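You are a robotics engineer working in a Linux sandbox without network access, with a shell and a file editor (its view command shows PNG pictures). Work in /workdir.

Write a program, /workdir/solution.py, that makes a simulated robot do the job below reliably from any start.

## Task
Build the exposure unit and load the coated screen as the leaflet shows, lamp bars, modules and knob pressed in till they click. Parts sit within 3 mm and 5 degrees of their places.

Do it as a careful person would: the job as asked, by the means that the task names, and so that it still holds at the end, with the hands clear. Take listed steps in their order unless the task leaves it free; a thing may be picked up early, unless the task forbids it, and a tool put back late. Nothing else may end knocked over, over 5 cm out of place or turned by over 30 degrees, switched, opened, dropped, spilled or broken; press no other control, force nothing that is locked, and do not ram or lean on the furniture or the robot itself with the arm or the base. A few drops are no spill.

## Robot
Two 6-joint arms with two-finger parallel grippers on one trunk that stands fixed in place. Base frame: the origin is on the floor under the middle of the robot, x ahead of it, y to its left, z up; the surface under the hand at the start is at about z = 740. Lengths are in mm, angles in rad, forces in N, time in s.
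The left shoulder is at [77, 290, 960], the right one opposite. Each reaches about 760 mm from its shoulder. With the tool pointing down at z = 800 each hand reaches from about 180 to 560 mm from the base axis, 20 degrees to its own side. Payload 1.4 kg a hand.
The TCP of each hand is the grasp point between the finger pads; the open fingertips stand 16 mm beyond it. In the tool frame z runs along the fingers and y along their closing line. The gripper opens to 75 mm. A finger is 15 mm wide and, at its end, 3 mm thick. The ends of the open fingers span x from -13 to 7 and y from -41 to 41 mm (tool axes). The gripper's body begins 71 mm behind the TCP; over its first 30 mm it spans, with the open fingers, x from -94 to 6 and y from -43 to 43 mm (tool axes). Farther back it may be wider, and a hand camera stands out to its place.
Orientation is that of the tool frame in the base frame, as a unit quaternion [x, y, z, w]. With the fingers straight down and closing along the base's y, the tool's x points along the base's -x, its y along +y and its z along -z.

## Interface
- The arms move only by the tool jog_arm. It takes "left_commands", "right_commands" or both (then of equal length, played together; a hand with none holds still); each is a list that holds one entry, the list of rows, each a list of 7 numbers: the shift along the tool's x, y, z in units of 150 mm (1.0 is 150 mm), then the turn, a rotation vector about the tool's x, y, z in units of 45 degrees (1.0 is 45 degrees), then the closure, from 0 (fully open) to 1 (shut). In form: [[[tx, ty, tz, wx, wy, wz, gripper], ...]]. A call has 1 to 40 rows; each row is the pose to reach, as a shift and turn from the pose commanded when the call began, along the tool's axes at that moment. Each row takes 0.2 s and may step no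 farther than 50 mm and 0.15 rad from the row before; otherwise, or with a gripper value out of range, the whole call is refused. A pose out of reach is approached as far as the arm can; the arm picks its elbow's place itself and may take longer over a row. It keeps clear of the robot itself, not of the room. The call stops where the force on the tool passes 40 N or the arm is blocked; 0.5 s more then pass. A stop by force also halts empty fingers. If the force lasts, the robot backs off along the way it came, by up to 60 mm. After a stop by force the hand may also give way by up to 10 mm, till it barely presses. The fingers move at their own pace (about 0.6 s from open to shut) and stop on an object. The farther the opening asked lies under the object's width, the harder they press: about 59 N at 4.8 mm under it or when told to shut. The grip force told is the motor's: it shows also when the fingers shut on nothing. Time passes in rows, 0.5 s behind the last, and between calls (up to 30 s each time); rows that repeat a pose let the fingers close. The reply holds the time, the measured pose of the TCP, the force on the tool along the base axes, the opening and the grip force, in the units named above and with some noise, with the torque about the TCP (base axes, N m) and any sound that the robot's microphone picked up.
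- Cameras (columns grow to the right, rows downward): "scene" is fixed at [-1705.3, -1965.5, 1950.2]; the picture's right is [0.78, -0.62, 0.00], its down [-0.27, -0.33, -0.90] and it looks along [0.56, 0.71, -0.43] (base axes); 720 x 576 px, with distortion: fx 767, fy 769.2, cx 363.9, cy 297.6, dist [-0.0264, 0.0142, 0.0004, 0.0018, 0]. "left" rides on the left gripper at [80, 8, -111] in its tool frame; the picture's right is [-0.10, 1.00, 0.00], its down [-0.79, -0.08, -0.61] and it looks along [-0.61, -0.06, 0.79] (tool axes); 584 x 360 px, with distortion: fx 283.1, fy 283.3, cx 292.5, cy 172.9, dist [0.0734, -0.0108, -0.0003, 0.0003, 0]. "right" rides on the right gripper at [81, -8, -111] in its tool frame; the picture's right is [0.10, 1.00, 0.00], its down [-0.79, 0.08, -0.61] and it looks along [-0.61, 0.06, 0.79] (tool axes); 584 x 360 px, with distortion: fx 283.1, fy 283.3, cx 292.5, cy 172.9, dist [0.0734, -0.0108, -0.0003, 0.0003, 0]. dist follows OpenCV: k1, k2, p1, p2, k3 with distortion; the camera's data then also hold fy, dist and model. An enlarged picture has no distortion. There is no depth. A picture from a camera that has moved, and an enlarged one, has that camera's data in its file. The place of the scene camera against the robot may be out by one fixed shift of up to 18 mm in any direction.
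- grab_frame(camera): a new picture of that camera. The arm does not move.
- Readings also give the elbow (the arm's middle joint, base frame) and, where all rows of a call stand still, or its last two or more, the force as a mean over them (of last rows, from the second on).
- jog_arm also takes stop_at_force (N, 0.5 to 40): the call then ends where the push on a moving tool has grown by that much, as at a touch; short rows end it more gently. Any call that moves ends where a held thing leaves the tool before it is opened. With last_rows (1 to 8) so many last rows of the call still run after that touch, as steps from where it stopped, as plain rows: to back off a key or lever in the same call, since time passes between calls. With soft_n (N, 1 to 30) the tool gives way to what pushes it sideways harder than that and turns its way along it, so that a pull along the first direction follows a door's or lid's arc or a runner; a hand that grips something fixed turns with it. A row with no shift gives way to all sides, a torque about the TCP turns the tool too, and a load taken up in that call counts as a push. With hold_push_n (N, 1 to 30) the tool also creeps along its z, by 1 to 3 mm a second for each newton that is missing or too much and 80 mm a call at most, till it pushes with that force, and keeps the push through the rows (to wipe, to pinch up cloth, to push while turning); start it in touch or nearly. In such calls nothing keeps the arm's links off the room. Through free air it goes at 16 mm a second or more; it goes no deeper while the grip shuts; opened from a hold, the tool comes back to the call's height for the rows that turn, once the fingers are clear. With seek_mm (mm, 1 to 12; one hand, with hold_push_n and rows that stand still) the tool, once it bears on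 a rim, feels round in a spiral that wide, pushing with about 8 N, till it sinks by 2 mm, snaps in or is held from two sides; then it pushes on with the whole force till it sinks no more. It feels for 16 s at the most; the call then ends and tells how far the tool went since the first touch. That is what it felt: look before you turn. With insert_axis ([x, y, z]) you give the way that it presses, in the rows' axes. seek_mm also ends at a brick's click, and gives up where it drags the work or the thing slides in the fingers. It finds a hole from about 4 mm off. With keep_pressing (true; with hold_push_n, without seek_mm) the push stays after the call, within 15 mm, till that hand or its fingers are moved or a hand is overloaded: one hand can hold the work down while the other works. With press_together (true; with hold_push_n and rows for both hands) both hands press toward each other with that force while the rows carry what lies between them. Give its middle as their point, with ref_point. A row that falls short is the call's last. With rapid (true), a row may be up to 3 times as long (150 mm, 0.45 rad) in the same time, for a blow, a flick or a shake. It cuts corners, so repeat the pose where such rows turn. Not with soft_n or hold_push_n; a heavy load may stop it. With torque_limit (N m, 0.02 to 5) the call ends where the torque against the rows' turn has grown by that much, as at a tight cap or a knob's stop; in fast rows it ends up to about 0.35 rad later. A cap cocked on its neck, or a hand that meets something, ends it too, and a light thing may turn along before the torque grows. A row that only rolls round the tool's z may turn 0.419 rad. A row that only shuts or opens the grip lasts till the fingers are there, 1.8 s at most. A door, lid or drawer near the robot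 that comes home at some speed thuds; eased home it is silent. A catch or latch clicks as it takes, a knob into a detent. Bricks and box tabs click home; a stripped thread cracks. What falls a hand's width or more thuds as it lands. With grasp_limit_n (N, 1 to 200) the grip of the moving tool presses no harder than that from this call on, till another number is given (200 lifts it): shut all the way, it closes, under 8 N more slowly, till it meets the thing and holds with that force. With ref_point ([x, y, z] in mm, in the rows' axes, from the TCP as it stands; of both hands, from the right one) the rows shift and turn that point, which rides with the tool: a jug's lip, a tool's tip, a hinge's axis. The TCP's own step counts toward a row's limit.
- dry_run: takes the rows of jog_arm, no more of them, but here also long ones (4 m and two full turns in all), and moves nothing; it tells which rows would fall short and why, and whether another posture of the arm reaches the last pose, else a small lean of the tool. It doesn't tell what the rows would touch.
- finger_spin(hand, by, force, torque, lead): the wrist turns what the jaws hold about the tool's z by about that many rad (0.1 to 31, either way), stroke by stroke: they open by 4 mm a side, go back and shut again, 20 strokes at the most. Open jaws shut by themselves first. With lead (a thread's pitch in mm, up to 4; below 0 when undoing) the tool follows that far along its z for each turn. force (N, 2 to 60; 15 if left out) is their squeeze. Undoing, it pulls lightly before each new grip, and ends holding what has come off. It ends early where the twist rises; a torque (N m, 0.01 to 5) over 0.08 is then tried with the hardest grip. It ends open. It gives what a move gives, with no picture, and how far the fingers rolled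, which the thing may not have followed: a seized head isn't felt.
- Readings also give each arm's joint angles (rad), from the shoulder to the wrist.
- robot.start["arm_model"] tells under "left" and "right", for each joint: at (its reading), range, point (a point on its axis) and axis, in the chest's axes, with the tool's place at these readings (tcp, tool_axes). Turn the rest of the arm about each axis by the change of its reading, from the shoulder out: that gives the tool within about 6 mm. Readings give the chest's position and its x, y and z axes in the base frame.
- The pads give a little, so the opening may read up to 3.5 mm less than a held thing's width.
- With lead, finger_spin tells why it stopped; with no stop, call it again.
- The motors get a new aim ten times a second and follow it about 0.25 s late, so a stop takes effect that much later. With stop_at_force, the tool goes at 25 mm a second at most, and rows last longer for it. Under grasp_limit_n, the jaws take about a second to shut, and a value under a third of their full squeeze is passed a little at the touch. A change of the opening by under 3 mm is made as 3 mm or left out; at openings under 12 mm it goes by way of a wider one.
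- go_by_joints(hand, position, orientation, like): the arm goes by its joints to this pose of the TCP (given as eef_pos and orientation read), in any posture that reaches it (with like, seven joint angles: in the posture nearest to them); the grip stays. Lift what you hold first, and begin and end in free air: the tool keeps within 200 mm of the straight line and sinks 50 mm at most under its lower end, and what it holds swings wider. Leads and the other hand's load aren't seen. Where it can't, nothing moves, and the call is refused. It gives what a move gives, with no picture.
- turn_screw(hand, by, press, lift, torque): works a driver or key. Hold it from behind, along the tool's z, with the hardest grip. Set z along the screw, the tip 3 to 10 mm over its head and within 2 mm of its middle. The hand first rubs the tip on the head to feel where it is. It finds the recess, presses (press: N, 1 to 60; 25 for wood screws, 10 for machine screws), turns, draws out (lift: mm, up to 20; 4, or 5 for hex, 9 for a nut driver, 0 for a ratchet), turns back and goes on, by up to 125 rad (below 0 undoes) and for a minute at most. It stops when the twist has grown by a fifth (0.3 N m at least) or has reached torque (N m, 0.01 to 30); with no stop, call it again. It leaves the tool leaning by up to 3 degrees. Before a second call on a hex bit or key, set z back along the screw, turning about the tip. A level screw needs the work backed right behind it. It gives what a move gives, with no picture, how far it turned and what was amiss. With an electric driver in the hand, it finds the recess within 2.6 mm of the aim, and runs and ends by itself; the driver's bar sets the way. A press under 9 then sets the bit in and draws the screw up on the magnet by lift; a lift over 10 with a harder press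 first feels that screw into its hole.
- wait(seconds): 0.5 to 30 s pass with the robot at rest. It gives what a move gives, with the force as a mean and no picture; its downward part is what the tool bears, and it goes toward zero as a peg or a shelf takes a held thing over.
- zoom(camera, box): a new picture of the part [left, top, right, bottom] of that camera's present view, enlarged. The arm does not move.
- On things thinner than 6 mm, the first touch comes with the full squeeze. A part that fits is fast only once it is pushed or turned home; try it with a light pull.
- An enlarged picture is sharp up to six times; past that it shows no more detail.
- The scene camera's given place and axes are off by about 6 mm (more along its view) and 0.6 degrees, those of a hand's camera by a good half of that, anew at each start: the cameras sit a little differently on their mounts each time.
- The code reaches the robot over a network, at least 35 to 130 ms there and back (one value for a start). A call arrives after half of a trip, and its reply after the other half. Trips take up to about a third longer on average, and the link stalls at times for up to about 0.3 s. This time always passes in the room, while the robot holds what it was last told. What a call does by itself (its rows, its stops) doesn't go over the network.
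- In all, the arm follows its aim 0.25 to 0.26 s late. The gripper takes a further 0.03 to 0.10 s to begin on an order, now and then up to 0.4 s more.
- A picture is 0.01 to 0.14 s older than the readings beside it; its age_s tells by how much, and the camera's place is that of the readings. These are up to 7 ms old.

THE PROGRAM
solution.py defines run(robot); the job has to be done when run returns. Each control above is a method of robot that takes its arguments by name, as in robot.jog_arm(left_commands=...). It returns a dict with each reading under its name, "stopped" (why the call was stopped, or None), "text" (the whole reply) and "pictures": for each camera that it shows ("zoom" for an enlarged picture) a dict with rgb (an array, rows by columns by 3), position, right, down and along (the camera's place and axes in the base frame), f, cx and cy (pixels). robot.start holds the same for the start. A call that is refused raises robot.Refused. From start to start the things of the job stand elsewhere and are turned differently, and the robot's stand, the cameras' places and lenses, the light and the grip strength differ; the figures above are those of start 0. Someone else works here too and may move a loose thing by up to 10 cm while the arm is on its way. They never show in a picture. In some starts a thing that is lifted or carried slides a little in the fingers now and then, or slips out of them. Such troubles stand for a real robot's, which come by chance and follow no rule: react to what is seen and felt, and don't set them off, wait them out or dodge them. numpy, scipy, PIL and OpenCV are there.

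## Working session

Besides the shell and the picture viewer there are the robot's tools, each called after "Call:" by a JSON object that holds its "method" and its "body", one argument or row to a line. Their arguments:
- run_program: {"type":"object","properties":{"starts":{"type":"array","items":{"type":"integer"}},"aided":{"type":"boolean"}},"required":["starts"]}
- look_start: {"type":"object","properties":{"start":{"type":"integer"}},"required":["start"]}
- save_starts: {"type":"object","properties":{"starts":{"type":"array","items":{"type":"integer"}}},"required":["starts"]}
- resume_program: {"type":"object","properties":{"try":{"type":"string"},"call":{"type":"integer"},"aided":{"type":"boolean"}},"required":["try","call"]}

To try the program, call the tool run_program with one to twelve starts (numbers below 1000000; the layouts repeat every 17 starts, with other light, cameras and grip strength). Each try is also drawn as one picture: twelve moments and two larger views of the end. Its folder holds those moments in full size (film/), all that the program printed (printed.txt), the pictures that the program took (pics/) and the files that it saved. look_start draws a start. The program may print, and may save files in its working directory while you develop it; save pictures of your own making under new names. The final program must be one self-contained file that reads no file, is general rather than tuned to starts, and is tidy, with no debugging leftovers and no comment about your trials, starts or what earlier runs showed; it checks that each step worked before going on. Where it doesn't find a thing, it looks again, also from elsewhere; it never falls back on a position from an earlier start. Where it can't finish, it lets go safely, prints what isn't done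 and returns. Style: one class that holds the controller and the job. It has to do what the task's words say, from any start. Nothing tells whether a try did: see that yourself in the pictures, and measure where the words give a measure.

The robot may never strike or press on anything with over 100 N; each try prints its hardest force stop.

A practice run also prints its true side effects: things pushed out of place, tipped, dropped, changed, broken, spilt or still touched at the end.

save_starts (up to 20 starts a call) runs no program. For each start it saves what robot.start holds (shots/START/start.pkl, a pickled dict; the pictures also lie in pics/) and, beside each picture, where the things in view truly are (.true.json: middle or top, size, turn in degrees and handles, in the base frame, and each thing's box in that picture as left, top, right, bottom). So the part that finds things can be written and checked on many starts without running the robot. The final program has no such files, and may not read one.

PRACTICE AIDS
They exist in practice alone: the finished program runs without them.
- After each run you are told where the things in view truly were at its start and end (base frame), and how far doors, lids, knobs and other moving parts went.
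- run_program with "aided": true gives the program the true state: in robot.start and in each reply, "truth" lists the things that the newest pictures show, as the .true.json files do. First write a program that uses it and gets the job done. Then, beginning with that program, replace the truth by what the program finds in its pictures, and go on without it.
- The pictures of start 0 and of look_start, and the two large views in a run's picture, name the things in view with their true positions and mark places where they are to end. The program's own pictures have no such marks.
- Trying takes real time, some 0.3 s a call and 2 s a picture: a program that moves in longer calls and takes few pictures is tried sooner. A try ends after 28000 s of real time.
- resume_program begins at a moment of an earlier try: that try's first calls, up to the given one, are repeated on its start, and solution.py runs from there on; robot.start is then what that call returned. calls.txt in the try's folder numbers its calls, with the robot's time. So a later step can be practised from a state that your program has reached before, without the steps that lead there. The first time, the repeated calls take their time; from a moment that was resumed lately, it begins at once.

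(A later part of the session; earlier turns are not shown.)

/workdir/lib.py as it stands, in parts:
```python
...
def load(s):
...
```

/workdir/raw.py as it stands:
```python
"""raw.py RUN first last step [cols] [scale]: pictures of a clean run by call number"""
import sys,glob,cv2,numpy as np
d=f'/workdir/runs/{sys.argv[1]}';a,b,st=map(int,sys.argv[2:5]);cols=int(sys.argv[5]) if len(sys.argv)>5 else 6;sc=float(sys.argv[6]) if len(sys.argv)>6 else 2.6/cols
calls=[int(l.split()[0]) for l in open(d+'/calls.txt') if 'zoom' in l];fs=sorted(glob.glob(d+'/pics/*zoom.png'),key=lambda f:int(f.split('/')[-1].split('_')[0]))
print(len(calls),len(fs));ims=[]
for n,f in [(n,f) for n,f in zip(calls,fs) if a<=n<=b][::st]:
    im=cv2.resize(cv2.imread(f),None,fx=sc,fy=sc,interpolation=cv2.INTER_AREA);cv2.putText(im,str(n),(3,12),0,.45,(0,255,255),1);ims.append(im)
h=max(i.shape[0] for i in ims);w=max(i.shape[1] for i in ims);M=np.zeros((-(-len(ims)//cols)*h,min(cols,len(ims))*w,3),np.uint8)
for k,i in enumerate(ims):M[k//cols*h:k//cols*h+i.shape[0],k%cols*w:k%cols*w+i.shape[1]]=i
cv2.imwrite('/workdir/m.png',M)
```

View /workdir/m.png

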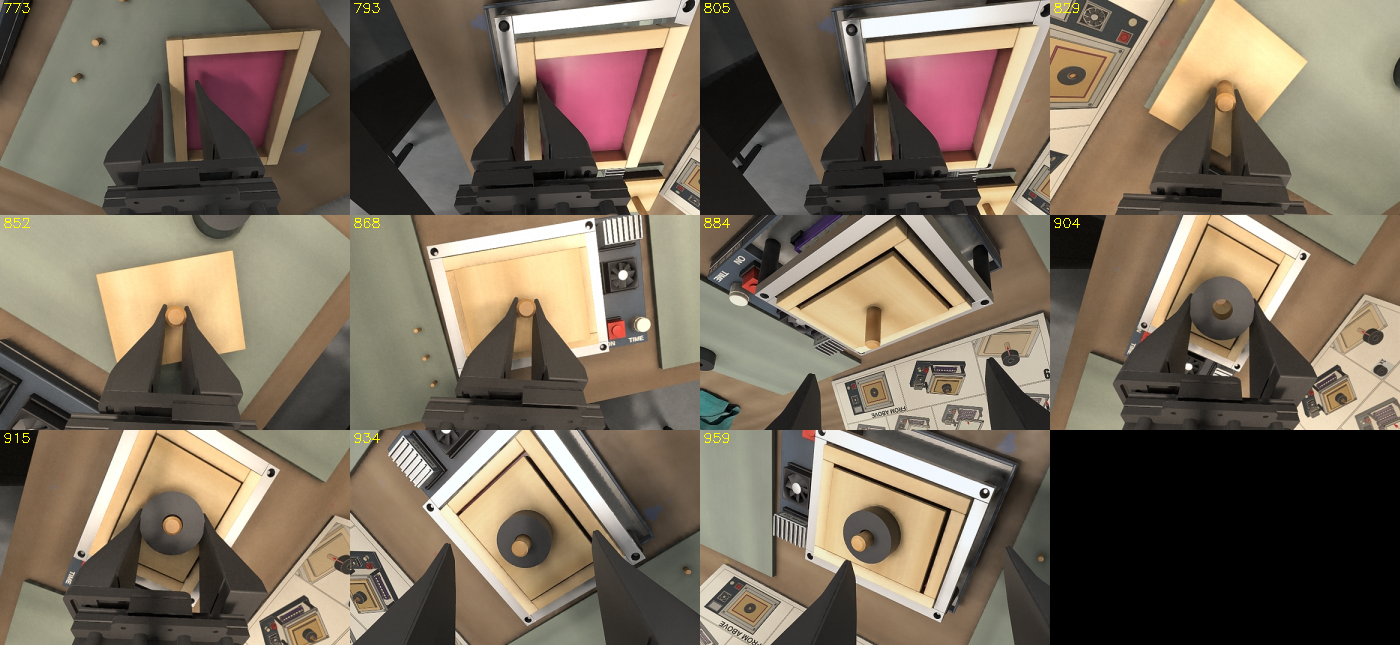

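Call:
{"method": "run_program", "body": {
  "starts": [412,413,414,415,416,429,430,431,432,433,434,435],
  "aided": false
}}

```text
start 412: the program ran to its end; ended at 1494 s after 922 calls; force stops 0; side effects: none; picture: runs/052_start412/film.png
truly, at the start (base frame, mm): exposure unit case middle [450.0, 50.0, 759.0], turned -90.0 degrees; corner post middle [486.0, 290.0, 780.0], turned -39.0 degrees; corner post middle [302.0, 214.0, 771.0], turned 21.0 degrees; corner post middle [558.0, 318.0, 780.0], turned 60.0 degrees; corner post middle [393.0, 247.0, 780.0], turned -155.0 degrees; framed glass pane middle [570.0, 450.0, 755.0], turned 83.0 degrees; coated screen middle [333.0, 453.0, 758.0], turned 101.0 degrees; pressure pad middle [577.0, -174.0, 780.0], turned 83.0 degrees; ring weight middle [533.0, -330.0, 760.0], turned 11.0 degrees; lamp bar middle [479.0, -192.0, 757.0], turned -90.0 degrees; lamp bar middle [435.0, -192.0, 757.0], turned -90.0 degrees; lamp bar middle [391.0, -193.0, 757.0], turned -90.0 degrees; lamp bar middle [310.0, -154.0, 757.0], turned -180.0 degrees; lamp driver middle [311.0, -382.0, 762.0], turned -49.0 degrees; cooling fan middle [430.0, -385.0, 755.0], turned 68.0 degrees; switch module middle [368.0, -286.0, 760.0], turned 35.0 degrees
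truly, at the end (base frame, mm): exposure unit case middle [423.0, 56.0, 759.0], turned -89.0 degrees; corner post middle [349.0, 181.0, 783.0], turned -16.0 degrees; corner post middle [491.0, 184.0, 783.0], turned 0.0 degrees; corner post middle [352.0, 9.0, 783.0], turned -131.0 degrees; corner post middle [494.0, 12.0, 783.0], turned -165.0 degrees; framed glass pane middle [422.0, 97.0, 813.0], turned 91.0 degrees; coated screen middle [422.0, 96.0, 819.0], turned -88.0 degrees; pressure pad middle [421.0, 98.0, 843.0], turned 91.0 degrees; ring weight middle [420.0, 97.0, 845.0], turned 46.0 degrees; lamp bar middle [476.0, 97.0, 760.0], turned -89.0 degrees; lamp bar middle [404.0, 96.0, 760.0], turned -89.0 degrees; lamp bar middle [440.0, 97.0, 760.0], turned -89.0 degrees; lamp bar middle [368.0, 95.0, 760.0], turned -89.0 degrees; lamp driver middle [492.0, -43.0, 781.0], turned 92.0 degrees; cooling fan middle [436.0, -44.0, 775.0], turned -179.0 degrees; switch module middle [362.0, -27.0, 778.0], turned 92.0 degrees
The unit is built and the screen is loaded.

start 413: the program ran to its end; ended at 1861 s after 1105 calls; force stops 0; side effects: none; picture: runs/052_start413/film.png
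truly, at the start (base frame, mm): exposure unit case middle [530.0, 210.0, 759.0], turned -89.0 degrees; corner post middle [546.0, 413.0, 780.0], turned -19.0 degrees; corner post middle [670.0, 360.0, 771.0], turned 53.0 degrees; corner post middle [385.0, 362.0, 771.0], turned -106.0 degrees; corner post middle [454.0, 469.0, 780.0], turned 171.0 degrees; framed glass pane middle [650.0, 562.0, 755.0], turned -172.0 degrees; coated screen middle [377.0, 588.0, 758.0], turned -109.0 degrees; pressure pad middle [617.0, -39.0, 780.0], turned -92.0 degrees; ring weight middle [644.0, -224.0, 759.0], turned 135.0 degrees; lamp bar middle [297.0, -177.0, 747.0], turned -88.0 degrees; lamp bar middle [513.0, -14.0, 757.0], turned 62.0 degrees; lamp bar middle [444.0, -31.0, 757.0], turned -92.0 degrees; lamp bar middle [340.0, -10.0, 757.0], turned -144.0 degrees; lamp driver middle [674.0, -151.0, 763.0], turned 8.0 degrees; cooling fan middle [407.0, -218.0, 756.0], turned -78.0 degrees; switch module middle [560.0, -160.0, 760.0], turned -21.0 degrees
truly, at the end (base frame, mm): exposure unit case middle [501.0, 211.0, 759.0], turned -89.0 degrees; corner post middle [430.0, 164.0, 783.0], turned -28.0 degrees; corner post middle [572.0, 165.0, 783.0], turned -11.0 degrees; corner post middle [428.0, 336.0, 783.0], turned -92.0 degrees; corner post middle [570.0, 338.0, 783.0], turned -33.0 degrees; framed glass pane middle [499.0, 250.0, 813.0], turned 91.0 degrees; coated screen middle [500.0, 250.0, 819.0], turned 91.0 degrees; pressure pad middle [500.0, 251.0, 843.0], turned 92.0 degrees; ring weight middle [500.0, 251.0, 845.0], turned -51.0 degrees; lamp bar middle [554.0, 251.0, 760.0], turned -89.0 degrees; lamp bar middle [482.0, 250.0, 760.0], turned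 -89.0 degrees; lamp bar middle [446.0, 250.0, 760.0], turned 90.0 degrees; lamp driver middle [570.0, 111.0, 781.0], turned -90.0 degrees; cooling fan middle [514.0, 111.0, 775.0], turned 91.0 degrees; switch module middle [440.0, 128.0, 778.0], turned 91.0 degrees; red peg middle [370.0, -456.0, 748.0], turned -8.0 degrees
Trying again, as the left arm was stopped (stopped in row 15 (left hand): the held thing left the tool; the commanded pose is now the measured one).
Trying again, as the left arm was stopped (stopped in row 4 (left hand): the held thing left the tool; the commanded pose is now the measured one).
The unit is built and the screen is loaded.

start 414: the program ran to its end; ended at 2739 s after 1538 calls; force stops 0; side effects: uv lamp1 on the floor; picture: runs/052_start414/film.png
truly, at the start (base frame, mm): exposure unit case middle [531.0, -1.0, 759.0], turned -90.0 degrees; corner post middle [561.0, 147.0, 770.0], turned -128.0 degrees; corner post middle [311.0, 226.0, 771.0], turned -44.0 degrees; corner post middle [310.0, 342.0, 771.0], turned 170.0 degrees; corner post middle [517.0, 146.0, 770.0], turned -13.0 degrees; framed glass pane middle [590.0, 295.0, 755.0], turned -90.0 degrees; coated screen middle [405.0, 330.0, 758.0], turned -90.0 degrees; pressure pad middle [614.0, -263.0, 780.0], turned -94.0 degrees; ring weight middle [592.0, -413.0, 760.0], turned -150.0 degrees; lamp bar middle [332.0, -176.0, 757.0], turned 118.0 degrees; lamp bar middle [482.0, -280.0, 757.0], turned 74.0 degrees; lamp bar middle [534.0, -271.0, 757.0], turned -103.0 degrees; lamp bar middle [407.0, -282.0, 757.0], turned -98.0 degrees; lamp driver middle [526.0, -388.0, 764.0], turned -94.0 degrees; cooling fan middle [466.0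, -402.0, 758.0], turned 93.0 degrees; switch module middle [361.0, -406.0, 760.0], turned 112.0 degrees
truly, at the end (base frame, mm): exposure unit case middle [389.0, 2.0, 759.0], turned -88.0 degrees; corner post middle [557.0, 295.0, 760.0], turned 0.0 degrees; corner post middle [311.0, 226.0, 771.0], turned -44.0 degrees; corner post middle [310.0, 342.0, 771.0], turned 170.0 degrees; corner post middle [425.0, 232.0, 780.0], turned 23.0 degrees; framed glass pane middle [590.0, 295.0, 755.0], turned -90.0 degrees; coated screen middle [405.0, 330.0, 758.0], turned -90.0 degrees; pressure pad middle [614.0, -263.0, 780.0], turned -94.0 degrees; ring weight middle [592.0, -413.0, 760.0], turned -150.0 degrees; lamp bar middle [398.0, -397.0, 8.0], turned -58.0 degrees; lamp bar middle [370.0, 41.0, 760.0], turned 92.0 degrees; lamp bar middle [406.0, 42.0, 760.0], turned -88.0 degrees; lamp bar middle [334.0, 40.0, 760.0], turned -88.0 degrees; lamp driver middle [526.0, -388.0, 764.0], turned -94.0 degrees; cooling fan middle [466.0, -402.0, 758.0], turned 93.0 degrees; switch module middle [361.0, -406.0, 760.0], turned 112.0 degrees
Trying again, as the right arm was stopped (stopped in row 11 (right hand): the held thing left the tool; the commanded pose is now the measured one).
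Trying again, as a bar is not to be found.
Trying again, as a bar is not to be found.
Trying again, as a bar is not to be found.
Trying again, as the bar is no longer where it was.
Trying again, as the fingers did not get the bar.
Trying again, as the left arm was stopped (stopped in row 3 (left hand): the held thing left the tool; the commanded pose is now the measured one).
Trying again, as a bar is not to be found.
Trying again, as a bar is not to be found.
Trying again, as a bar is not to be found.
Trying again, as a bar is not to be found.
Giving up.
Not in place: 1 x bar, 1 x fan, 1 x driver, 1 x knob, 1 x switch, 4 x post, 1 x pane, 1 x screen, 1 x pad, 1 x weight

start 415: the program ran to its end; ended at 1727 s after 1040 calls; force stops 0; side effects: none; picture: runs/052_start415/film.png
truly, at the start (base frame, mm): exposure unit case middle [512.0, 195.0, 759.0], turned -89.0 degrees; corner post middle [441.0, 435.0, 780.0], turned -135.0 degrees; corner post middle [413.0, 383.0, 771.0], turned -3.0 degrees; corner post middle [315.0, 558.0, 771.0], turned 59.0 degrees; corner post middle [350.0, 387.0, 771.0], turned 136.0 degrees; framed glass pane middle [615.0, 583.0, 755.0], turned 81.0 degrees; coated screen middle [412.0, 574.0, 758.0], turned -91.0 degrees; pressure pad middle [615.0, -58.0, 780.0], turned -74.0 degrees; ring weight middle [691.0, -196.0, 757.0], turned 65.0 degrees; lamp bar middle [535.0, -40.0, 757.0], turned -90.0 degrees; lamp bar middle [491.0, -40.0, 757.0], turned -90.0 degrees; lamp bar middle [447.0, -40.0, 757.0], turned -90.0 degrees; lamp bar middle [354.0, 25.0, 757.0], turned 118.0 degrees; lamp driver middle [543.0, -191.0, 764.0], turned 28.0 degrees; cooling fan middle [368.0, -81.0, 758.0],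 turned 44.0 degrees; switch module middle [328.0, -182.0, 760.0], turned 133.0 degrees
truly, at the end (base frame, mm): exposure unit case middle [492.0, 195.0, 759.0], turned -86.0 degrees; corner post middle [411.0, 316.0, 783.0], turned 19.0 degrees; corner post middle [424.0, 144.0, 783.0], turned -97.0 degrees; corner post middle [553.0, 326.0, 783.0], turned -106.0 degrees; corner post middle [566.0, 154.0, 783.0], turned 150.0 degrees; framed glass pane middle [489.0, 236.0, 813.0], turned 94.0 degrees; coated screen middle [489.0, 236.0, 819.0], turned -85.0 degrees; pressure pad middle [488.0, 235.0, 843.0], turned 95.0 degrees; ring weight middle [489.0, 236.0, 845.0], turned -58.0 degrees; lamp bar middle [543.0, 239.0, 760.0], turned -86.0 degrees; lamp bar middle [507.0, 236.0, 760.0], turned -86.0 degrees; lamp bar middle [471.0, 234.0, 760.0], turned -86.0 degrees; lamp bar middle [435.0, 231.0, 760.0], turned -86.0 degrees; lamp driver middle [567.0, 100.0, 781.0], turned -86.0 degrees; cooling fan middle [511.0, 96.0, 775.0], turned -86.0 degrees; switch module middle [436.0, 109.0, 778.0], turned -175.0 degrees
Trying again, as the case is no longer where it was.
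Trying again, as the left arm was stopped (stopped in row 2 (left hand): the arm was blocked; the commanded pose is now the measured one).
The unit is built and the screen is loaded.

start 416: the program ran to its end; ended at 1488 s after 887 calls; force stops 0; side effects: none; picture: runs/052_start416/film.png
truly, at the start (base frame, mm): exposure unit case middle [500.0, 50.0, 759.0], turned -90.0 degrees; corner post middle [349.0, 205.0, 771.0], turned 64.0 degrees; corner post middle [386.0, 268.0, 780.0], turned -143.0 degrees; corner post middle [461.0, 211.0, 771.0], turned 88.0 degrees; corner post middle [563.0, 290.0, 780.0], turned 106.0 degrees; framed glass pane middle [606.0, 419.0, 755.0], turned -15.0 degrees; coated screen middle [397.0, 435.0, 758.0], turned 72.0 degrees; pressure pad middle [621.0, -219.0, 780.0], turned -93.0 degrees; ring weight middle [387.0, -366.0, 760.0], turned -171.0 degrees; lamp bar middle [537.0, -215.0, 757.0], turned -93.0 degrees; lamp bar middle [493.0, -213.0, 757.0], turned -93.0 degrees; lamp bar middle [449.0, -211.0, 757.0], turned -93.0 degrees; lamp bar middle [341.0, -194.0, 757.0], turned -89.0 degrees; lamp driver middle [401.0, -240.0, 764.0], turned -103.0 degrees; cooling fan middle [662.0, -371.0, 758.0], turned -147.0 degrees; switch module middle [517.0, -350.0, 760.0], turned -155.0 degrees
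truly, at the end (base frame, mm): exposure unit case middle [469.0, 57.0, 759.0], turned -90.0 degrees; corner post middle [399.0, 11.0, 783.0], turned 19.0 degrees; corner post middle [398.0, 183.0, 783.0], turned 159.0 degrees; corner post middle [540.0, 183.0, 783.0], turned -93.0 degrees; corner post middle [540.0, 11.0, 783.0], turned 76.0 degrees; framed glass pane middle [470.0, 96.0, 813.0], turned -90.0 degrees; coated screen middle [470.0, 97.0, 819.0], turned -90.0 degrees; pressure pad middle [470.0, 97.0, 843.0], turned -90.0 degrees; ring weight middle [470.0, 98.0, 845.0], turned 97.0 degrees; lamp bar middle [415.0, 97.0, 760.0], turned -90.0 degrees; lamp driver middle [537.0, -43.0, 781.0], turned -89.0 degrees; cooling fan middle [481.0, -43.0, 775.0], turned 0.0 degrees; switch module middle [407.0, -25.0, 778.0], turned 0.0 degrees; red peg middle [370.0, -450.0, 748.0], turned -20.0 degrees; red peg middle [370.0, -528.0, 748.0], turned 10.0 degrees; red peg middle [370.0, -606.0, 748.0], turned -8.0 degrees
Trying again, as the right arm was stopped (stopped in row 13 (right hand): the held thing left the tool; the commanded pose is now the measured one).
The unit is built and the screen is loaded.

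start 429: the program ran to its end; ended at 1258 s after 774 calls; force stops 0; side effects: none; picture: runs/052_start429/film.png
truly, at the start (base frame, mm): exposure unit case middle [450.0, 50.0, 759.0], turned -90.0 degrees; corner post middle [486.0, 290.0, 780.0], turned -39.0 degrees; corner post middle [302.0, 214.0, 771.0], turned 21.0 degrees; corner post middle [558.0, 318.0, 780.0], turned 60.0 degrees; corner post middle [393.0, 247.0, 780.0], turned -155.0 degrees; framed glass pane middle [570.0, 450.0, 755.0], turned 83.0 degrees; coated screen middle [333.0, 453.0, 758.0], turned 101.0 degrees; pressure pad middle [577.0, -174.0, 780.0], turned 83.0 degrees; ring weight middle [533.0, -330.0, 760.0], turned 11.0 degrees; lamp bar middle [479.0, -192.0, 757.0], turned -90.0 degrees; lamp bar middle [435.0, -192.0, 757.0], turned -90.0 degrees; lamp bar middle [391.0, -193.0, 757.0], turned -90.0 degrees; lamp bar middle [310.0, -154.0, 757.0], turned -180.0 degrees; lamp driver middle [311.0, -382.0, 762.0], turned -49.0 degrees; cooling fan middle [430.0, -385.0, 755.0], turned 68.0 degrees; switch module middle [368.0, -286.0, 760.0], turned 35.0 degrees
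truly, at the end (base frame, mm): exposure unit case middle [420.0, 55.0, 759.0], turned -89.0 degrees; corner post middle [492.0, 10.0, 783.0], turned 110.0 degrees; corner post middle [346.0, 179.0, 783.0], turned -38.0 degrees; corner post middle [488.0, 182.0, 783.0], turned -94.0 degrees; framed glass pane middle [419.0, 95.0, 813.0], turned 91.0 degrees; coated screen middle [418.0, 96.0, 819.0], turned -88.0 degrees; pressure pad middle [419.0, 95.0, 843.0], turned 92.0 degrees; ring weight middle [420.0, 95.0, 845.0], turned 47.0 degrees; lamp bar middle [437.0, 95.0, 760.0], turned -89.0 degrees; lamp bar middle [401.0, 94.0, 760.0], turned -89.0 degrees; lamp bar middle [473.0, 96.0, 760.0], turned -89.0 degrees; lamp bar middle [365.0, 94.0, 760.0], turned -89.0 degrees; lamp driver middle [490.0, -44.0, 781.0], turned 91.0 degrees; cooling fan middle [434.0, -45.0, 775.0], turned -178.0 degrees; switch module middle [359.0, -28.0, 778.0], turned 91.0 degrees; timer knob middle [360.0, -69.0, 776.0], turned -131.0 degrees
The unit is built and the screen is loaded.

start 430: the program ran to its end; ended at 2246 s after 1284 calls; force stops 0; side effects: none; picture: runs/052_start430/film.png
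truly, at the start (base frame, mm): exposure unit case middle [530.0, 210.0, 759.0], turned -89.0 degrees; corner post middle [546.0, 413.0, 780.0], turned -19.0 degrees; corner post middle [670.0, 360.0, 771.0], turned 53.0 degrees; corner post middle [385.0, 362.0, 771.0], turned -106.0 degrees; corner post middle [454.0, 469.0, 780.0], turned 171.0 degrees; framed glass pane middle [650.0, 562.0, 755.0], turned -172.0 degrees; coated screen middle [377.0, 588.0, 758.0], turned -109.0 degrees; pressure pad middle [617.0, -39.0, 780.0], turned -92.0 degrees; ring weight middle [644.0, -224.0, 759.0], turned 135.0 degrees; lamp bar middle [297.0, -177.0, 747.0], turned -88.0 degrees; lamp bar middle [513.0, -14.0, 757.0], turned 62.0 degrees; lamp bar middle [444.0, -31.0, 757.0], turned -92.0 degrees; lamp bar middle [340.0, -10.0, 757.0], turned -144.0 degrees; lamp driver middle [674.0, -151.0, 763.0], turned 8.0 degrees; cooling fan middle [407.0, -218.0, 756.0], turned -78.0 degrees; switch module middle [560.0, -160.0, 760.0], turned -21.0 degrees
truly, at the end (base frame, mm): exposure unit case middle [507.0, 216.0, 759.0], turned -89.0 degrees; corner post middle [437.0, 169.0, 783.0], turned 143.0 degrees; corner post middle [578.0, 171.0, 783.0], turned -123.0 degrees; corner post middle [576.0, 343.0, 783.0], turned 44.0 degrees; corner post middle [434.0, 341.0, 783.0], turned -145.0 degrees; framed glass pane middle [507.0, 257.0, 813.0], turned -89.0 degrees; coated screen middle [505.0, 256.0, 819.0], turned -89.0 degrees; pressure pad middle [506.0, 257.0, 843.0], turned 91.0 degrees; ring weight middle [507.0, 257.0, 845.0], turned -113.0 degrees; lamp bar middle [561.0, 257.0, 760.0], turned -89.0 degrees; lamp bar middle [525.0, 256.0, 760.0],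 turned -89.0 degrees; lamp bar middle [489.0, 256.0, 760.0], turned -89.0 degrees; lamp bar middle [453.0, 256.0, 760.0], turned 91.0 degrees; lamp driver middle [576.0, 117.0, 781.0], turned -90.0 degrees; cooling fan middle [520.0, 116.0, 775.0], turned -90.0 degrees; switch module middle [446.0, 133.0, 778.0], turned 91.0 degrees
Trying again, as the left arm was stopped (stopped in row 5 (left hand): the held thing left the tool; the commanded pose is now the measured one).
Trying again, as the left arm was stopped (stopped in row 10 (left hand): the held thing left the tool; the commanded pose is now the measured one).
Trying again, as the fingers lost the knob.
Trying again, as the left arm was stopped (stopped in row 3 (left hand): the held thing left the tool; the commanded pose is now the measured one).
The unit is built and the screen is loaded.

start 431: the program ran to its end; ended at 1699 s after 985 calls; force stops 0; side effects: none; picture: runs/052_start431/film.png
truly, at the start (base frame, mm): exposure unit case middle [531.0, -1.0, 759.0], turned -90.0 degrees; corner post middle [561.0, 147.0, 770.0], turned -128.0 degrees; corner post middle [311.0, 226.0, 771.0], turned -44.0 degrees; corner post middle [310.0, 342.0, 771.0], turned 170.0 degrees; corner post middle [517.0, 146.0, 770.0], turned -13.0 degrees; framed glass pane middle [590.0, 295.0, 755.0], turned -90.0 degrees; coated screen middle [405.0, 330.0, 758.0], turned -90.0 degrees; pressure pad middle [614.0, -263.0, 780.0], turned -94.0 degrees; ring weight middle [592.0, -413.0, 760.0], turned -150.0 degrees; lamp bar middle [332.0, -176.0, 757.0], turned 118.0 degrees; lamp bar middle [482.0, -280.0, 757.0], turned 74.0 degrees; lamp bar middle [534.0, -271.0,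 757.0], turned -103.0 degrees; lamp bar middle [407.0, -282.0, 757.0], turned -98.0 degrees; lamp driver middle [526.0, -388.0, 764.0], turned -94.0 degrees; cooling fan middle [466.0, -402.0, 758.0], turned 93.0 degrees; switch module middle [361.0, -406.0, 760.0], turned 112.0 degrees
truly, at the end (base frame, mm): exposure unit case middle [504.0, 8.0, 759.0], turned -90.0 degrees; corner post middle [575.0, -38.0, 783.0], turned 56.0 degrees; corner post middle [574.0, 134.0, 783.0], turned 169.0 degrees; corner post middle [432.0, 134.0, 783.0], turned 67.0 degrees; corner post middle [433.0, -38.0, 783.0], turned -82.0 degrees; framed glass pane middle [504.0, 47.0, 813.0], turned -90.0 degrees; coated screen middle [504.0, 46.0, 819.0], turned 90.0 degrees; pressure pad middle [679.0, -27.0, 766.0], turned -67.0 degrees; ring weight middle [592.0, -413.0, 760.0], turned -150.0 degrees; lamp bar middle [522.0, 48.0, 760.0], turned 90.0 degrees; lamp bar middle [450.0, 48.0, 760.0], turned 90.0 degrees; lamp bar middle [558.0, 48.0, 760.0], turned -90.0 degrees; lamp bar middle [486.0, 48.0, 760.0], turned -90.0 degrees; lamp driver middle [572.0, -92.0, 781.0], turned -90.0 degrees; cooling fan middle [516.0, -92.0, 775.0], turned 0.0 degrees; timer knob middle [442.0, -114.0, 776.0], turned -60.0 degrees
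Trying again, as the left arm was stopped (stopped in row 3 (left hand): the held thing left the tool; the commanded pose is now the measured one).
Trying again, as the left arm was stopped (stopped in row 2 (left hand): the held thing left the tool; the commanded pose is now the measured one).
Trying again, as the right arm was stopped (stopped in row 17 (right hand): the held thing left the tool; the commanded pose is now the measured one).
Trying again, as there is no way to take the pad.
Trying again, as there is no way to take the pad.
Trying again, as there is no way to take the pad.
Trying again, as there is no way to take the pad.
Trying again, as there is no way to take the pad.
Trying again, as there is no way to take the pad.
Trying again, as there is no way to take the pad.
Trying again, as there is no way to take the pad.
Trying again, as there is no way to take the pad.
Giving up.
Not in place: 1 x pad, 1 x weight

start 432: the program ran to its end; ended at 1722 s after 1059 calls; force stops 0; side effects: none; picture: runs/052_start432/film.png
truly, at the start (base frame, mm): exposure unit case middle [512.0, 195.0, 759.0], turned -89.0 degrees; corner post middle [441.0, 435.0, 780.0], turned -135.0 degrees; corner post middle [413.0, 383.0, 771.0], turned -3.0 degrees; corner post middle [315.0, 558.0, 771.0], turned 59.0 degrees; corner post middle [350.0, 387.0, 771.0], turned 136.0 degrees; framed glass pane middle [615.0, 583.0, 755.0], turned 81.0 degrees; coated screen middle [412.0, 574.0, 758.0], turned -91.0 degrees; pressure pad middle [615.0, -58.0, 780.0], turned -74.0 degrees; ring weight middle [691.0, -196.0, 757.0], turned 65.0 degrees; lamp bar middle [535.0, -40.0, 757.0], turned -90.0 degrees; lamp bar middle [491.0, -40.0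, 757.0], turned -90.0 degrees; lamp bar middle [447.0, -40.0, 757.0], turned -90.0 degrees; lamp bar middle [354.0, 25.0, 757.0], turned 118.0 degrees; lamp driver middle [543.0, -191.0, 764.0], turned 28.0 degrees; cooling fan middle [368.0, -81.0, 758.0], turned 44.0 degrees; switch module middle [328.0, -182.0, 760.0], turned 133.0 degrees
truly, at the end (base frame, mm): exposure unit case middle [488.0, 195.0, 759.0], turned -88.0 degrees; corner post middle [560.0, 151.0, 783.0], turned -140.0 degrees; corner post middle [419.0, 147.0, 783.0], turned 141.0 degrees; corner post middle [413.0, 318.0, 783.0], turned -2.0 degrees; corner post middle [555.0, 323.0, 783.0], turned 148.0 degrees; framed glass pane middle [487.0, 236.0, 813.0], turned 92.0 degrees; coated screen middle [487.0, 236.0, 819.0], turned -88.0 degrees; pressure pad middle [487.0, 234.0, 843.0], turned 93.0 degrees; ring weight middle [486.0, 234.0, 845.0], turned -49.0 degrees; lamp bar middle [541.0, 236.0, 760.0], turned -89.0 degrees; lamp bar middle [433.0, 233.0, 760.0], turned 92.0 degrees; lamp bar middle [505.0, 235.0, 760.0], turned -88.0 degrees; lamp bar middle [469.0, 234.0, 760.0], turned -88.0 degrees; lamp driver middle [559.0, 97.0, 781.0], turned 92.0 degrees; cooling fan middle [503.0, 95.0, 775.0], turned -88.0 degrees; switch module middle [429.0, 111.0, 778.0], turned 92.0 degrees
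Trying again, as the left arm was stopped (stopped in row 2 (left hand): the arm was blocked; the commanded pose is now the measured one).
Trying again, as the left arm was stopped (stopped in row 2 (left hand): the arm was blocked; the commanded pose is now the measured one).
The unit is built and the screen is loaded.

start 433: the program ran to its end; ended at 1377 s after 858 calls; force stops 0; side effects: none; picture: runs/052_start433/film.png
truly, at the start (base frame, mm): exposure unit case middle [500.0, 50.0, 759.0], turned -90.0 degrees; corner post middle [349.0, 205.0, 771.0], turned 64.0 degrees; corner post middle [386.0, 268.0, 780.0], turned -143.0 degrees; corner post middle [461.0, 211.0, 771.0], turned 88.0 degrees; corner post middle [563.0, 290.0, 780.0], turned 106.0 degrees; framed glass pane middle [606.0, 419.0, 755.0], turned -15.0 degrees; coated screen middle [397.0, 435.0, 758.0], turned 72.0 degrees; pressure pad middle [621.0, -219.0, 780.0], turned -93.0 degrees; ring weight middle [387.0, -366.0, 760.0], turned -171.0 degrees; lamp bar middle [537.0, -215.0, 757.0], turned -93.0 degrees; lamp bar middle [493.0, -213.0, 757.0], turned -93.0 degrees; lamp bar middle [449.0, -211.0, 757.0], turned -93.0 degrees; lamp bar middle [341.0, -194.0, 757.0], turned -89.0 degrees; lamp driver middle [401.0, -240.0, 764.0], turned -103.0 degrees; cooling fan middle [662.0, -371.0, 758.0], turned -147.0 degrees; switch module middle [517.0, -350.0, 760.0], turned -155.0 degrees
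truly, at the end (base frame, mm): exposure unit case middle [473.0, 56.0, 759.0], turned -89.0 degrees; corner post middle [403.0, 8.0, 783.0], turned 77.0 degrees; corner post middle [398.0, 180.0, 783.0], turned -122.0 degrees; corner post middle [540.0, 184.0, 783.0], turned 79.0 degrees; corner post middle [544.0, 11.0, 783.0], turned 72.0 degrees; framed glass pane middle [473.0, 95.0, 813.0], turned -89.0 degrees; coated screen middle [472.0, 96.0, 819.0], turned -88.0 degrees; pressure pad middle [472.0, 96.0, 843.0], turned -88.0 degrees; ring weight middle [471.0, 96.0, 845.0], turned 114.0 degrees; lamp bar middle [490.0, 96.0, 760.0], turned -89.0 degrees; lamp bar middle [526.0, 97.0, 760.0], turned -88.0 degrees; lamp bar middle [454.0, 95.0, 760.0], turned -88.0 degrees; lamp bar middle [418.0, 95.0, 760.0], turned -89.0 degrees; lamp driver middle [543.0, -42.0, 781.0], turned -88.0 degrees; cooling fan middle [487.0, -44.0, 775.0], turned -178.0 degrees; switch module middle [413.0, -28.0, 778.0], turned -89.0 degrees
The unit is built and the screen is loaded.

start 434: the program ran to its end; ended at 1725 s after 1020 calls; force stops 0; side effects: none; picture: runs/052_start434/film.png
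truly, at the start (base frame, mm): exposure unit case middle [509.0, 236.0, 759.0], turned 0.0 degrees; corner post middle [634.0, 416.0, 780.0], turned 71.0 degrees; corner post middle [594.0, 378.0, 780.0], turned -70.0 degrees; corner post middle [334.0, 266.0, 771.0], turned -17.0 degrees; corner post middle [409.0, 344.0, 767.0], turned -125.0 degrees; framed glass pane middle [617.0, 578.0, 755.0], turned -41.0 degrees; coated screen middle [378.0, 532.0, 758.0], turned -116.0 degrees; pressure pad middle [617.0, -51.0, 780.0], turned -89.0 degrees; ring weight middle [622.0, -223.0, 760.0], turned 101.0 degrees; lamp bar middle [532.0, -54.0, 757.0], turned -89.0 degrees; lamp bar middle [490.0, -65.0, 757.0], turned 85.0 degrees; lamp bar middle [444.0, -56.0, 757.0], turned -89.0 degrees; lamp bar middle [400.0, -57.0, 757.0], turned -89.0 degrees; lamp driver middle [460.0, -166.0, 764.0], turned 147.0 degrees; cooling fan middle [330.0, -22.0, 758.0], turned 13.0 degrees; switch module middle [443.0, -231.0, 760.0], turned 138.0 degrees
truly, at the end (base frame, mm): exposure unit case middle [492.0, 239.0, 759.0], turned 1.0 degrees; corner post middle [536.0, 310.0, 783.0], turned 22.0 degrees; corner post middle [540.0, 168.0, 783.0], turned 113.0 degrees; corner post middle [368.0, 164.0, 783.0], turned 76.0 degrees; corner post middle [365.0, 306.0, 783.0], turned 164.0 degrees; framed glass pane middle [452.0, 238.0, 813.0], turned 2.0 degrees; coated screen middle [453.0, 237.0, 819.0], turned -178.0 degrees; pressure pad middle [452.0, 238.0, 843.0], turned -178.0 degrees; ring weight middle [452.0, 238.0, 845.0], turned 152.0 degrees; lamp bar middle [451.0, 292.0, 760.0], turned -179.0 degrees; lamp bar middle [453.0, 220.0, 760.0], turned 1.0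 degrees; lamp bar middle [452.0, 256.0, 760.0], turned 1.0 degrees; lamp bar middle [453.0, 184.0, 760.0], turned 1.0 degrees; lamp driver middle [591.0, 309.0, 781.0], turned -178.0 degrees; cooling fan middle [592.0, 253.0, 775.0], turned 91.0 degrees; switch module middle [576.0, 179.0, 778.0], turned -89.0 degrees
The unit is built and the screen is loaded.

start 435: the program ran to its end; ended at 1486 s after 900 calls; force stops 0; side effects: none; picture: runs/052_start435/film.png
truly, at the start (base frame, mm): exposure unit case middle [477.0, 25.0, 759.0], turned 0.0 degrees; corner post middle [573.0, 222.0, 780.0], turned 34.0 degrees; corner post middle [345.0, 280.0, 780.0], turned -109.0 degrees; corner post middle [279.0, 182.0, 748.0], turned -1.0 degrees; corner post middle [264.0, 408.0, 771.0], turned 73.0 degrees; framed glass pane middle [567.0, 406.0, 755.0], turned 149.0 degrees; coated screen middle [355.0, 380.0, 758.0], turned -90.0 degrees; pressure pad middle [576.0, -204.0, 780.0], turned -90.0 degrees; ring weight middle [554.0, -314.0, 760.0], turned 1.0 degrees; lamp bar middle [491.0, -205.0, 757.0], turned -90.0 degrees; lamp bar middle [443.0, -176.0, 757.0], turned -77.0 degrees; lamp bar middle [403.0, -205.0, 757.0], turned -90.0 degrees; lamp bar middle [359.0, -205.0, 757.0], turned -90.0 degrees; lamp driver middle [289.0, -352.0, 764.0], turned -104.0 degrees; cooling fan middle [577.0, -382.0, 758.0], turned 52.0 degrees; switch module middle [616.0, -291.0, 760.0], turned -74.0 degrees
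truly, at the end (base frame, mm): exposure unit case middle [452.0, 23.0, 759.0], turned 0.0 degrees; corner post middle [497.0, 94.0, 783.0], turned -146.0 degrees; corner post middle [326.0, -48.0, 783.0], turned 149.0 degrees; corner post middle [498.0, -48.0, 783.0], turned -107.0 degrees; corner post middle [325.0, 94.0, 783.0], turned -27.0 degrees; framed glass pane middle [413.0, 24.0, 813.0], turned -180.0 degrees; coated screen middle [413.0, 23.0, 819.0], turned 0.0 degrees; pressure pad middle [411.0, 23.0, 843.0], turned -180.0 degrees; ring weight middle [412.0, 24.0, 845.0], turned -108.0 degrees; lamp bar middle [412.0, 41.0, 760.0], turned -180.0 degrees; lamp bar middle [412.0, -31.0, 760.0], turned -179.0 degrees; lamp bar middle [412.0, 5.0, 760.0], turned -179.0 degrees; lamp bar middle [411.0, 77.0, 760.0], turned -180.0 degrees; lamp driver middle [551.0, 92.0, 781.0], turned 1.0 degrees; cooling fan middle [552.0, 36.0, 775.0], turned 0.0 degrees; switch module middle [534.0, -39.0, 778.0], turned -88.0 degrees
Trying again, as the right arm was stopped (stopped in row 3 (right hand): the held thing left the tool; the commanded pose is now the measured one).
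The unit is built and the screen is loaded.
```

```bash
cd /workdir; cat dev.py; cat st.py; tail -5 runs/052_start431/calls.txt; python3 raw.py 052_start431 880 985 2 5 .5
```

```text
# ---- dev only
import pickle,time,traceback,sys,os,functools
np.set_printoptions(precision=2,suppress=True,linewidth=170)
KIND={'exposure unit case':'case','lamp bar':'bar','cooling fan':'fan','lamp driver':'driver','timer knob':'knob','switch module':'switch','corner post':'post','framed glass pane':'pane','coated screen':'screen','pressure pad':'pad','ring weight':'weight'}
LOG=open('log.txt','w');DEV=Record(R=None,B=None,depth=0,shots=[],states={})
import builtins
def log(*a): builtins.print(DEV.R.n,' '.join(' '.join(map(str,a)).replace('[ ','[').replace('. ',' ').replace('.0,','').replace('.0]',']').replace(' ]',']').split()),file=LOG,flush=True)
def tilt(T): return np.degrees(np.arccos(np.clip(T[2,2],-1,1)))
def pdesc(T,kind=None): return '%s y%.1f T%.1f'%((apply(T,SHAPES[kind].centre) if kind else T[:3,3]).round(1),heading(T[:3,0]),tilt(T))
def d6(A,B,p=(0,0,0)): return (difference(A,B,p)*[1,1,1,57.3,57.3,57.3]).round(1)
class Rec:
    def __init__(s,r): s.r=r;s.start=r.start;s.Refused=r.Refused;s.n=0;s.t=0;s.truth=[]
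    def __getattr__(s,name):
        def f(**k):
            s.n+=1;r=getattr(s.r,name)(**k);s.t=r.get('time_s',s.t);s.truth=r.get('truth',s.truth)
            if name!='zoom':
                s.last=r;x=[l for l in r['text'].split('\n') if not l.startswith(('left','right','chest','time','stops so far'))]
                if x:log('   >>',x)
            elif 'heard' in r['text']:log('>>zoom',r['text'][-60:])
            return r
        return f
def truth(kind,p):
    t=min([t for t in DEV.R.truth if KIND.get(t['name'])==kind],key=lambda t:norm(p-t['centre']),default=None)
    return '' if t is None else 'true %s y%d T%d'%(t['centre'],t['yaw'],t['tilt'])
def shot(tag,f):
    for m in f.matches: DEV.shots.append((DEV.R.n,tag,m.picture.n,m.pixels.astype(np.float32),m.crisp.astype(np.float16)))
PICS={}
def hook(name,before=None,after=None):
    f=getattr(ExposureUnitBuilder,name)
    def g(s,*a,**k):
        if before:before(s,*a,**k)
        DEV.depth+=1
        try:r=f(s,*a,**k)
        except Setback as e:
            if not getattr(e,'seen',0):log('SETBACK in',name,e);e.seen=1
            raise
        finally:DEV.depth-=1
        if after:after(s,r,*a,**k)
        return r
    setattr(ExposureUnitBuilder,name,g)
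def st(x): T=x['tool'];return '%s@%s tilt%d ask%d m%d'%(HANDS[x['arm']][0],T[:3,3].round().astype(int),180-tilt(T),np.degrees(np.arcsin(abs(T[2,1]))),x['margin'])
def keep(s,*a,**k):
    if not any(arm.held for arm in s.arms.values()): DEV.states[DEV.R.n]=pickle.dumps({k:v for k,v in vars(s).items() if k!='robot'});log('-- state')
def snapped(s,p,*a,**k): p.n=DEV.R.n;PICS[p.n]=(cv2.imencode('.jpg',p.rgb[...,::-1],[1,97])[1],p.arm.name,p.q,p.width,p.focal,p.centre)
def held(s,arm): return (d6(s.place_of(arm.held),DEV.goal) if getattr(DEV,'goal',None) is not None else pdesc(s.place_of(arm.held)),truth(arm.held.kind,s.place_of(arm.held)[:3,3])) if arm.held else (tool_pose(arm,arm.q)[:3,3],)
hook('snap',None,snapped)
hook('fit_one',keep);hook('line_up',None,lambda s,*a:log('lined'));hook('shift_case',lambda s,g:(keep(s),log('move_case',pdesc(s.case.T),'->',pdesc(g))))
hook('inspect',None,lambda s,f,kind,T:(log('inspect',kind,'%.2f'%f.score,pdesc(f.T,kind),truth(kind,f.T[:3,3])),shot('inspect '+kind,f)))
hook('find_case',None,lambda s,r:log('case',pdesc(s.case.T),truth('case',X)))
hook('choose',None,lambda s,P,*a:log('plan',P.thing.kind,'%.1f'%P.cost,st(P.pick),'->',st(P.put),'' if P.seat is not None else 'STAGE'))
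hook('refit',None,lambda s,f,p,t,*a,**k:(setattr(DEV,'rs',f.score),((t is s.case or t.seat is not None) and f.score>.65 and abs(d6(f.T,s.place_of(t))).max()<3) or log('refit',t.kind,'%.2f n%d'%(f.score,f.sought),d6(f.T,s.place_of(t),SHAPES[t.kind].centre)),shot(t.kind,f)))
def rel(kind,p):
    c=[t for t in DEV.R.truth if KIND.get(t['name'])=='case'];ts=[t for t in DEV.R.truth if KIND.get(t['name'])==kind]
    return min([((rz(-c[0]['yaw'])@np.subtract(t['centre'],c[0]['centre']))[:2]-p[:2]).round(1) for t in ts],key=norm) if c and ts else '?'
hook('check_seated',None,lambda s,r,t,seat:log('stack' if s.loading else 'check',*['%s %s true %s'%(o.kind,(o.seat-seat)[:2+(o is t),3].round(1),rel(o.kind,seat[:,3])) for o in s.seated('screen','pad','weight') or [t]],'%.2f'%DEV.rs))
hook('correct',lambda s,arm,m,p:arm.held or log('correct',(m*[1,1,1,57.3,57.3,57.3]).round(1)))
hook('grip',lambda s,*a:setattr(DEV,'goal',None),lambda s,r,arm,t,*a:log('picked',t.kind,'w',arm.width,'sag',d6(tool_pose(arm,arm.q),tool_pose(arm,arm.aim))))
def mg(s,r,arm,ps,grounded=False):
    p=ps[-1];T=tool_pose(arm,p.q)@r;f=fit(s.views([p],arm.held.kind,T,arm.held),SHAPES[arm.held.kind],T,stiffness(*[.01]*6),(.4,));shot('held',f);d=d6(r,arm.grasp,apply(inv(arm.grasp),PADS))
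    if grounded or abs(d).max()>.45 or f.score<.6 or len(ps)>1:log('grasp%d %.2f n%d'%(len(ps),f.score,f.sought),d)
hook('fit_grasp',None,mg)
hook('sight_seat',None,lambda s,g,arm,*a:(setattr(DEV,'goal',g),arm.held and log('see %.2f'%DEV.rs,*held(s,arm))))
hook('bear',None,lambda s,r,arm,F:log('bear %.0f'%F[2],*held(s,arm),'F',np.round(DEV.R.last[arm.name+'_ft_force']).astype(int),*[F[:2].round()]*int(norm(F[:2])>1)))
for n in('insert','set_down','find_again','travel'):hook(n,None if n=='travel' else functools.partial(lambda n,s,*a:log(n),n))
print=lambda *a:log('PRINT',*a) if str(a[0]).startswith('Trying') else (log('PRINT',*a),sys.stdout.write(a[0]+'\n'))
def dev_run(robot,job):
    R=DEV.R=Rec(robot);t=time.process_time();B=DEV.B=ExposureUnitBuilder.__new__(ExposureUnitBuilder)
    try:
        if 'RESUME' in globals():
            run_dir,n=RESUME;vars(B).update(pickle.loads(pickle.load(open(f'/workdir/runs/{run_dir}/dev.pkl','rb'))['states'][n]));B.robot=R;R.n=n;vars(B).setdefault('loading',B.case.kind=='unit');B.case.kind='case';vars(B).setdefault('clicked',False);[vars(a).setdefault('wall',720) for a in B.arms.values()]
        else:B.__init__(R)
        job(B)
    except Exception: traceback.print_exc(file=sys.stdout);traceback.print_exc(file=LOG)
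    log('end; cpu %.0f'%(time.process_time()-t));pickle.dump(dict(shots=DEV.shots,pics=PICS,states=DEV.states),open('dev.pkl','wb'))
def run(robot): dev_run(robot,globals().get('JOB',lambda B:B.run()))
hook('set_opening',None,lambda s,r,arm,o,*a:o or log('shut w',arm.width,'want',getattr(DEV,'want',0),'at',tool_pose(arm,arm.q)[:3,3].round(1),'truth',truth(DEV.kind,tool_pose(arm,arm.q)[:3,3]) if hasattr(DEV,'kind') else ''))
hook('grip',lambda s,arm,t,st:(setattr(DEV,'want',round(float(st['width']),1)),setattr(DEV,'kind',t.kind)))
"""load a dev state offline: B=state(run,call)"""
import glob,pickle,sys,types,numpy as np
G=globals();exec(compile(''.join(open(f).read() for f in sorted(glob.glob('/workdir/src/*.py'))),'all','exec'),G)
np.set_printoptions(precision=2,suppress=True,linewidth=170)
_D={}
def data(run):
    if run not in _D:_D.clear();_D[run]=pickle.load(open(f'/workdir/runs/{run}/dev.pkl','rb'))
    return _D[run]
def up(B):
    vars(B).setdefault('loading',B.case.kind=='unit');B.case.kind='case';vars(B).setdefault('clicked',False)
def state(run,n):
    S=data(run)['states'];k=max([k for k in S if k<=n] or [min(S)]);B=ExposureUnitBuilder.__new__(ExposureUnitBuilder);vars(B).update(pickle.loads(S[k]));B.n=k;up(B);[vars(a).setdefault('wall',720) for a in B.arms.values()];return B
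def pic(B,run,n):
    j,h,q,w,f,c=data(run)['pics'][n];arm=B.arms[h];arm.q,arm.width=q,w
    p=B.develop(arm,dict(rgb=cv2.imdecode(j,1)[...,::-1],f=f,cx=c[0]+.5,cy=c[1]+.5));p.n=n;return p
def tilt(T): return np.degrees(np.arccos(np.clip(T[2,2],-1,1)))
def pd(T,kind=None): return '%s y%.0f T%.0f'%((apply(T,SHAPES[kind].centre) if kind else T[:3,3]).round().astype(int),heading(T[:3,0]),tilt(T))
def sd(x): T=x['tool'];return '%s@%s t%d ask%d m%d'%(HANDS[x['arm']][0],T[:3,3].round().astype(int),180-tilt(T),np.degrees(np.arcsin(abs(T[2,1]))),x['margin'])
def pl(P): return 'none' if not np.isfinite(P.cost) else '%s %.1f %s -> %s %s'%(P.thing.kind,P.cost,sd(P.pick),sd(P.put),'' if P.seat is not None else 'STAGE')
def top(B,name='m.png'):
    h=B.surface();im=cv2.applyColorMap(np.clip((h-738)*3,0,255).astype(np.uint8),cv2.COLORMAP_TURBO)[40:340,130:770][::-1,::-1];return im
981 1691.8 s jog_arm
982 1691.9 s zoom
983 1694.0 s jog_arm
984 1694.1 s zoom
985 1699.4 s jog_arm
314 314
```

View /workdir/m.png

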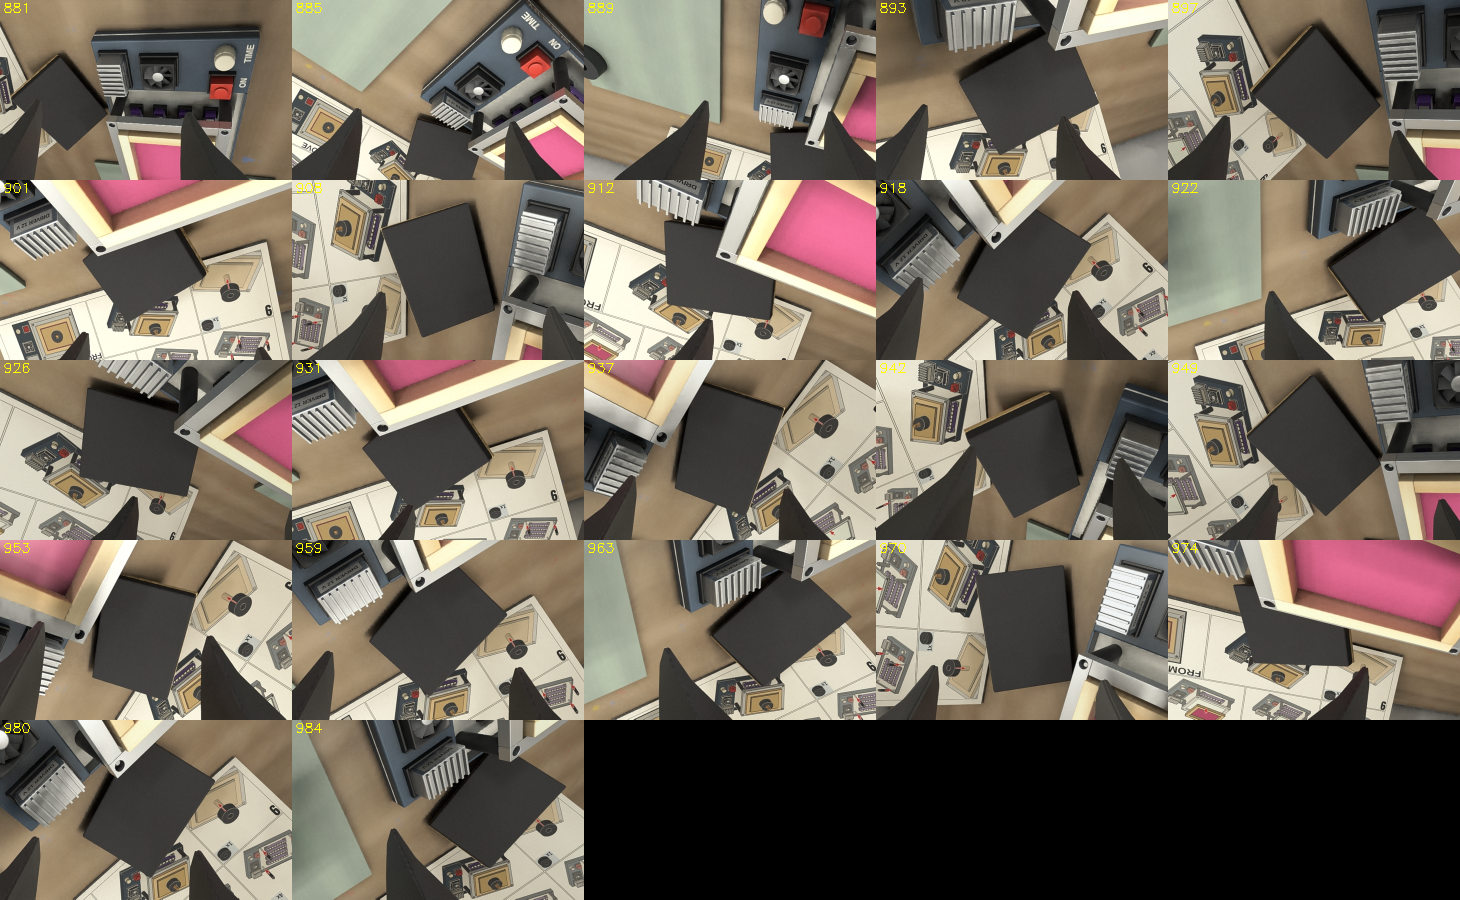

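```bash
cd /workdir && python3 - <<'P'
import json,glob,numpy as np
def cams(run,a,b):
    calls=[l.split() for l in open(f'runs/{run}/calls.txt')]
    z=[(int(c[0]),c[1]) for c in calls if c[-1]=='zoom']
    fs=sorted(glob.glob(f'runs/{run}/pics/*zoom.json'),key=lambda f:int(f.split('/')[-1].split('_')[0]))
    for (n,t),f in zip(z,fs):
        if a<=n<=b:
            j=json.load(open(f)); print(n,t,np.round(j['position']).astype(int),np.round(j['along'],2))
cams('052_start431',845,882)
P
sed -n '858,880p' runs/052_start431/calls.txt | tr '\n' ';'; python3 raw.py 052_start431 845 880 1 5 .5; cp m.png m2.png; python3 raw.py 052_start414 190 420 3 7 .36
```

```text
851 1407.9 [ 304  192 1097] [ 0.66 -0.15 -0.74]
854 1414.7 [ 380 -245 1061] [ 0.79  0.46 -0.4 ]
856 1417.5 [ 322  -33 1081] [ 0.78 -0.19 -0.6 ]
858 1419.1 [ 383   18 1077] [ 0.64 -0.37 -0.68]
860 1421.8 [ 319   16 1105] [ 0.54 -0.36 -0.76]
862 1425.1 [ 356 -225 1034] [ 0.74  0.42 -0.52]
864 1428.7 [ 558 -279 1048] [ 0.22  0.82 -0.53]
866 1433.2 [ 321 -207 1076] [ 0.58  0.49 -0.65]
868 1435.2 [ 477 -310 1061] [ 0.38  0.72 -0.58]
870 1438.7 [ 208    6 1048] [ 0.92  0.03 -0.39]
872 1441.8 [ 283  -22 1067] [ 0.8  -0.31 -0.52]
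874 1444.2 [ 310 -291 1075] [ 0.75 -0.06 -0.66]
877 1449.7 [ 487 -152 1114] [-0.01  0.31 -0.95]
879 1452.4 [ 486 -151 1114] [-0.01  0.31 -0.95]
881 1455.2 [ 464 -323 1049] [ 0.28  0.79 -0.54]
858 1419.1 s zoom;859 1421.8 s jog_arm;860 1421.8 s zoom;861 1425.0 s jog_arm;862 1425.1 s zoom;863 1428.6 s jog_arm;864 1428.7 s zoom;865 1433.2 s jog_arm;866 1433.2 s zoom;867 1435.2 s jog_arm;868 1435.2 s zoom;869 1438.6 s jog_arm;870 1438.7 s zoom;871 1441.8 s jog_arm;872 1441.8 s zoom;873 1444.2 s jog_arm;874 1444.2 s zoom;875 1448.3 s jog_arm;876 1449.7 s jog_arm;877 1449.7 s zoom;878 1452.4 s jog_arm;879 1452.4 s zoom;880 1455.2 s jog_arm;314 314
660 660
```

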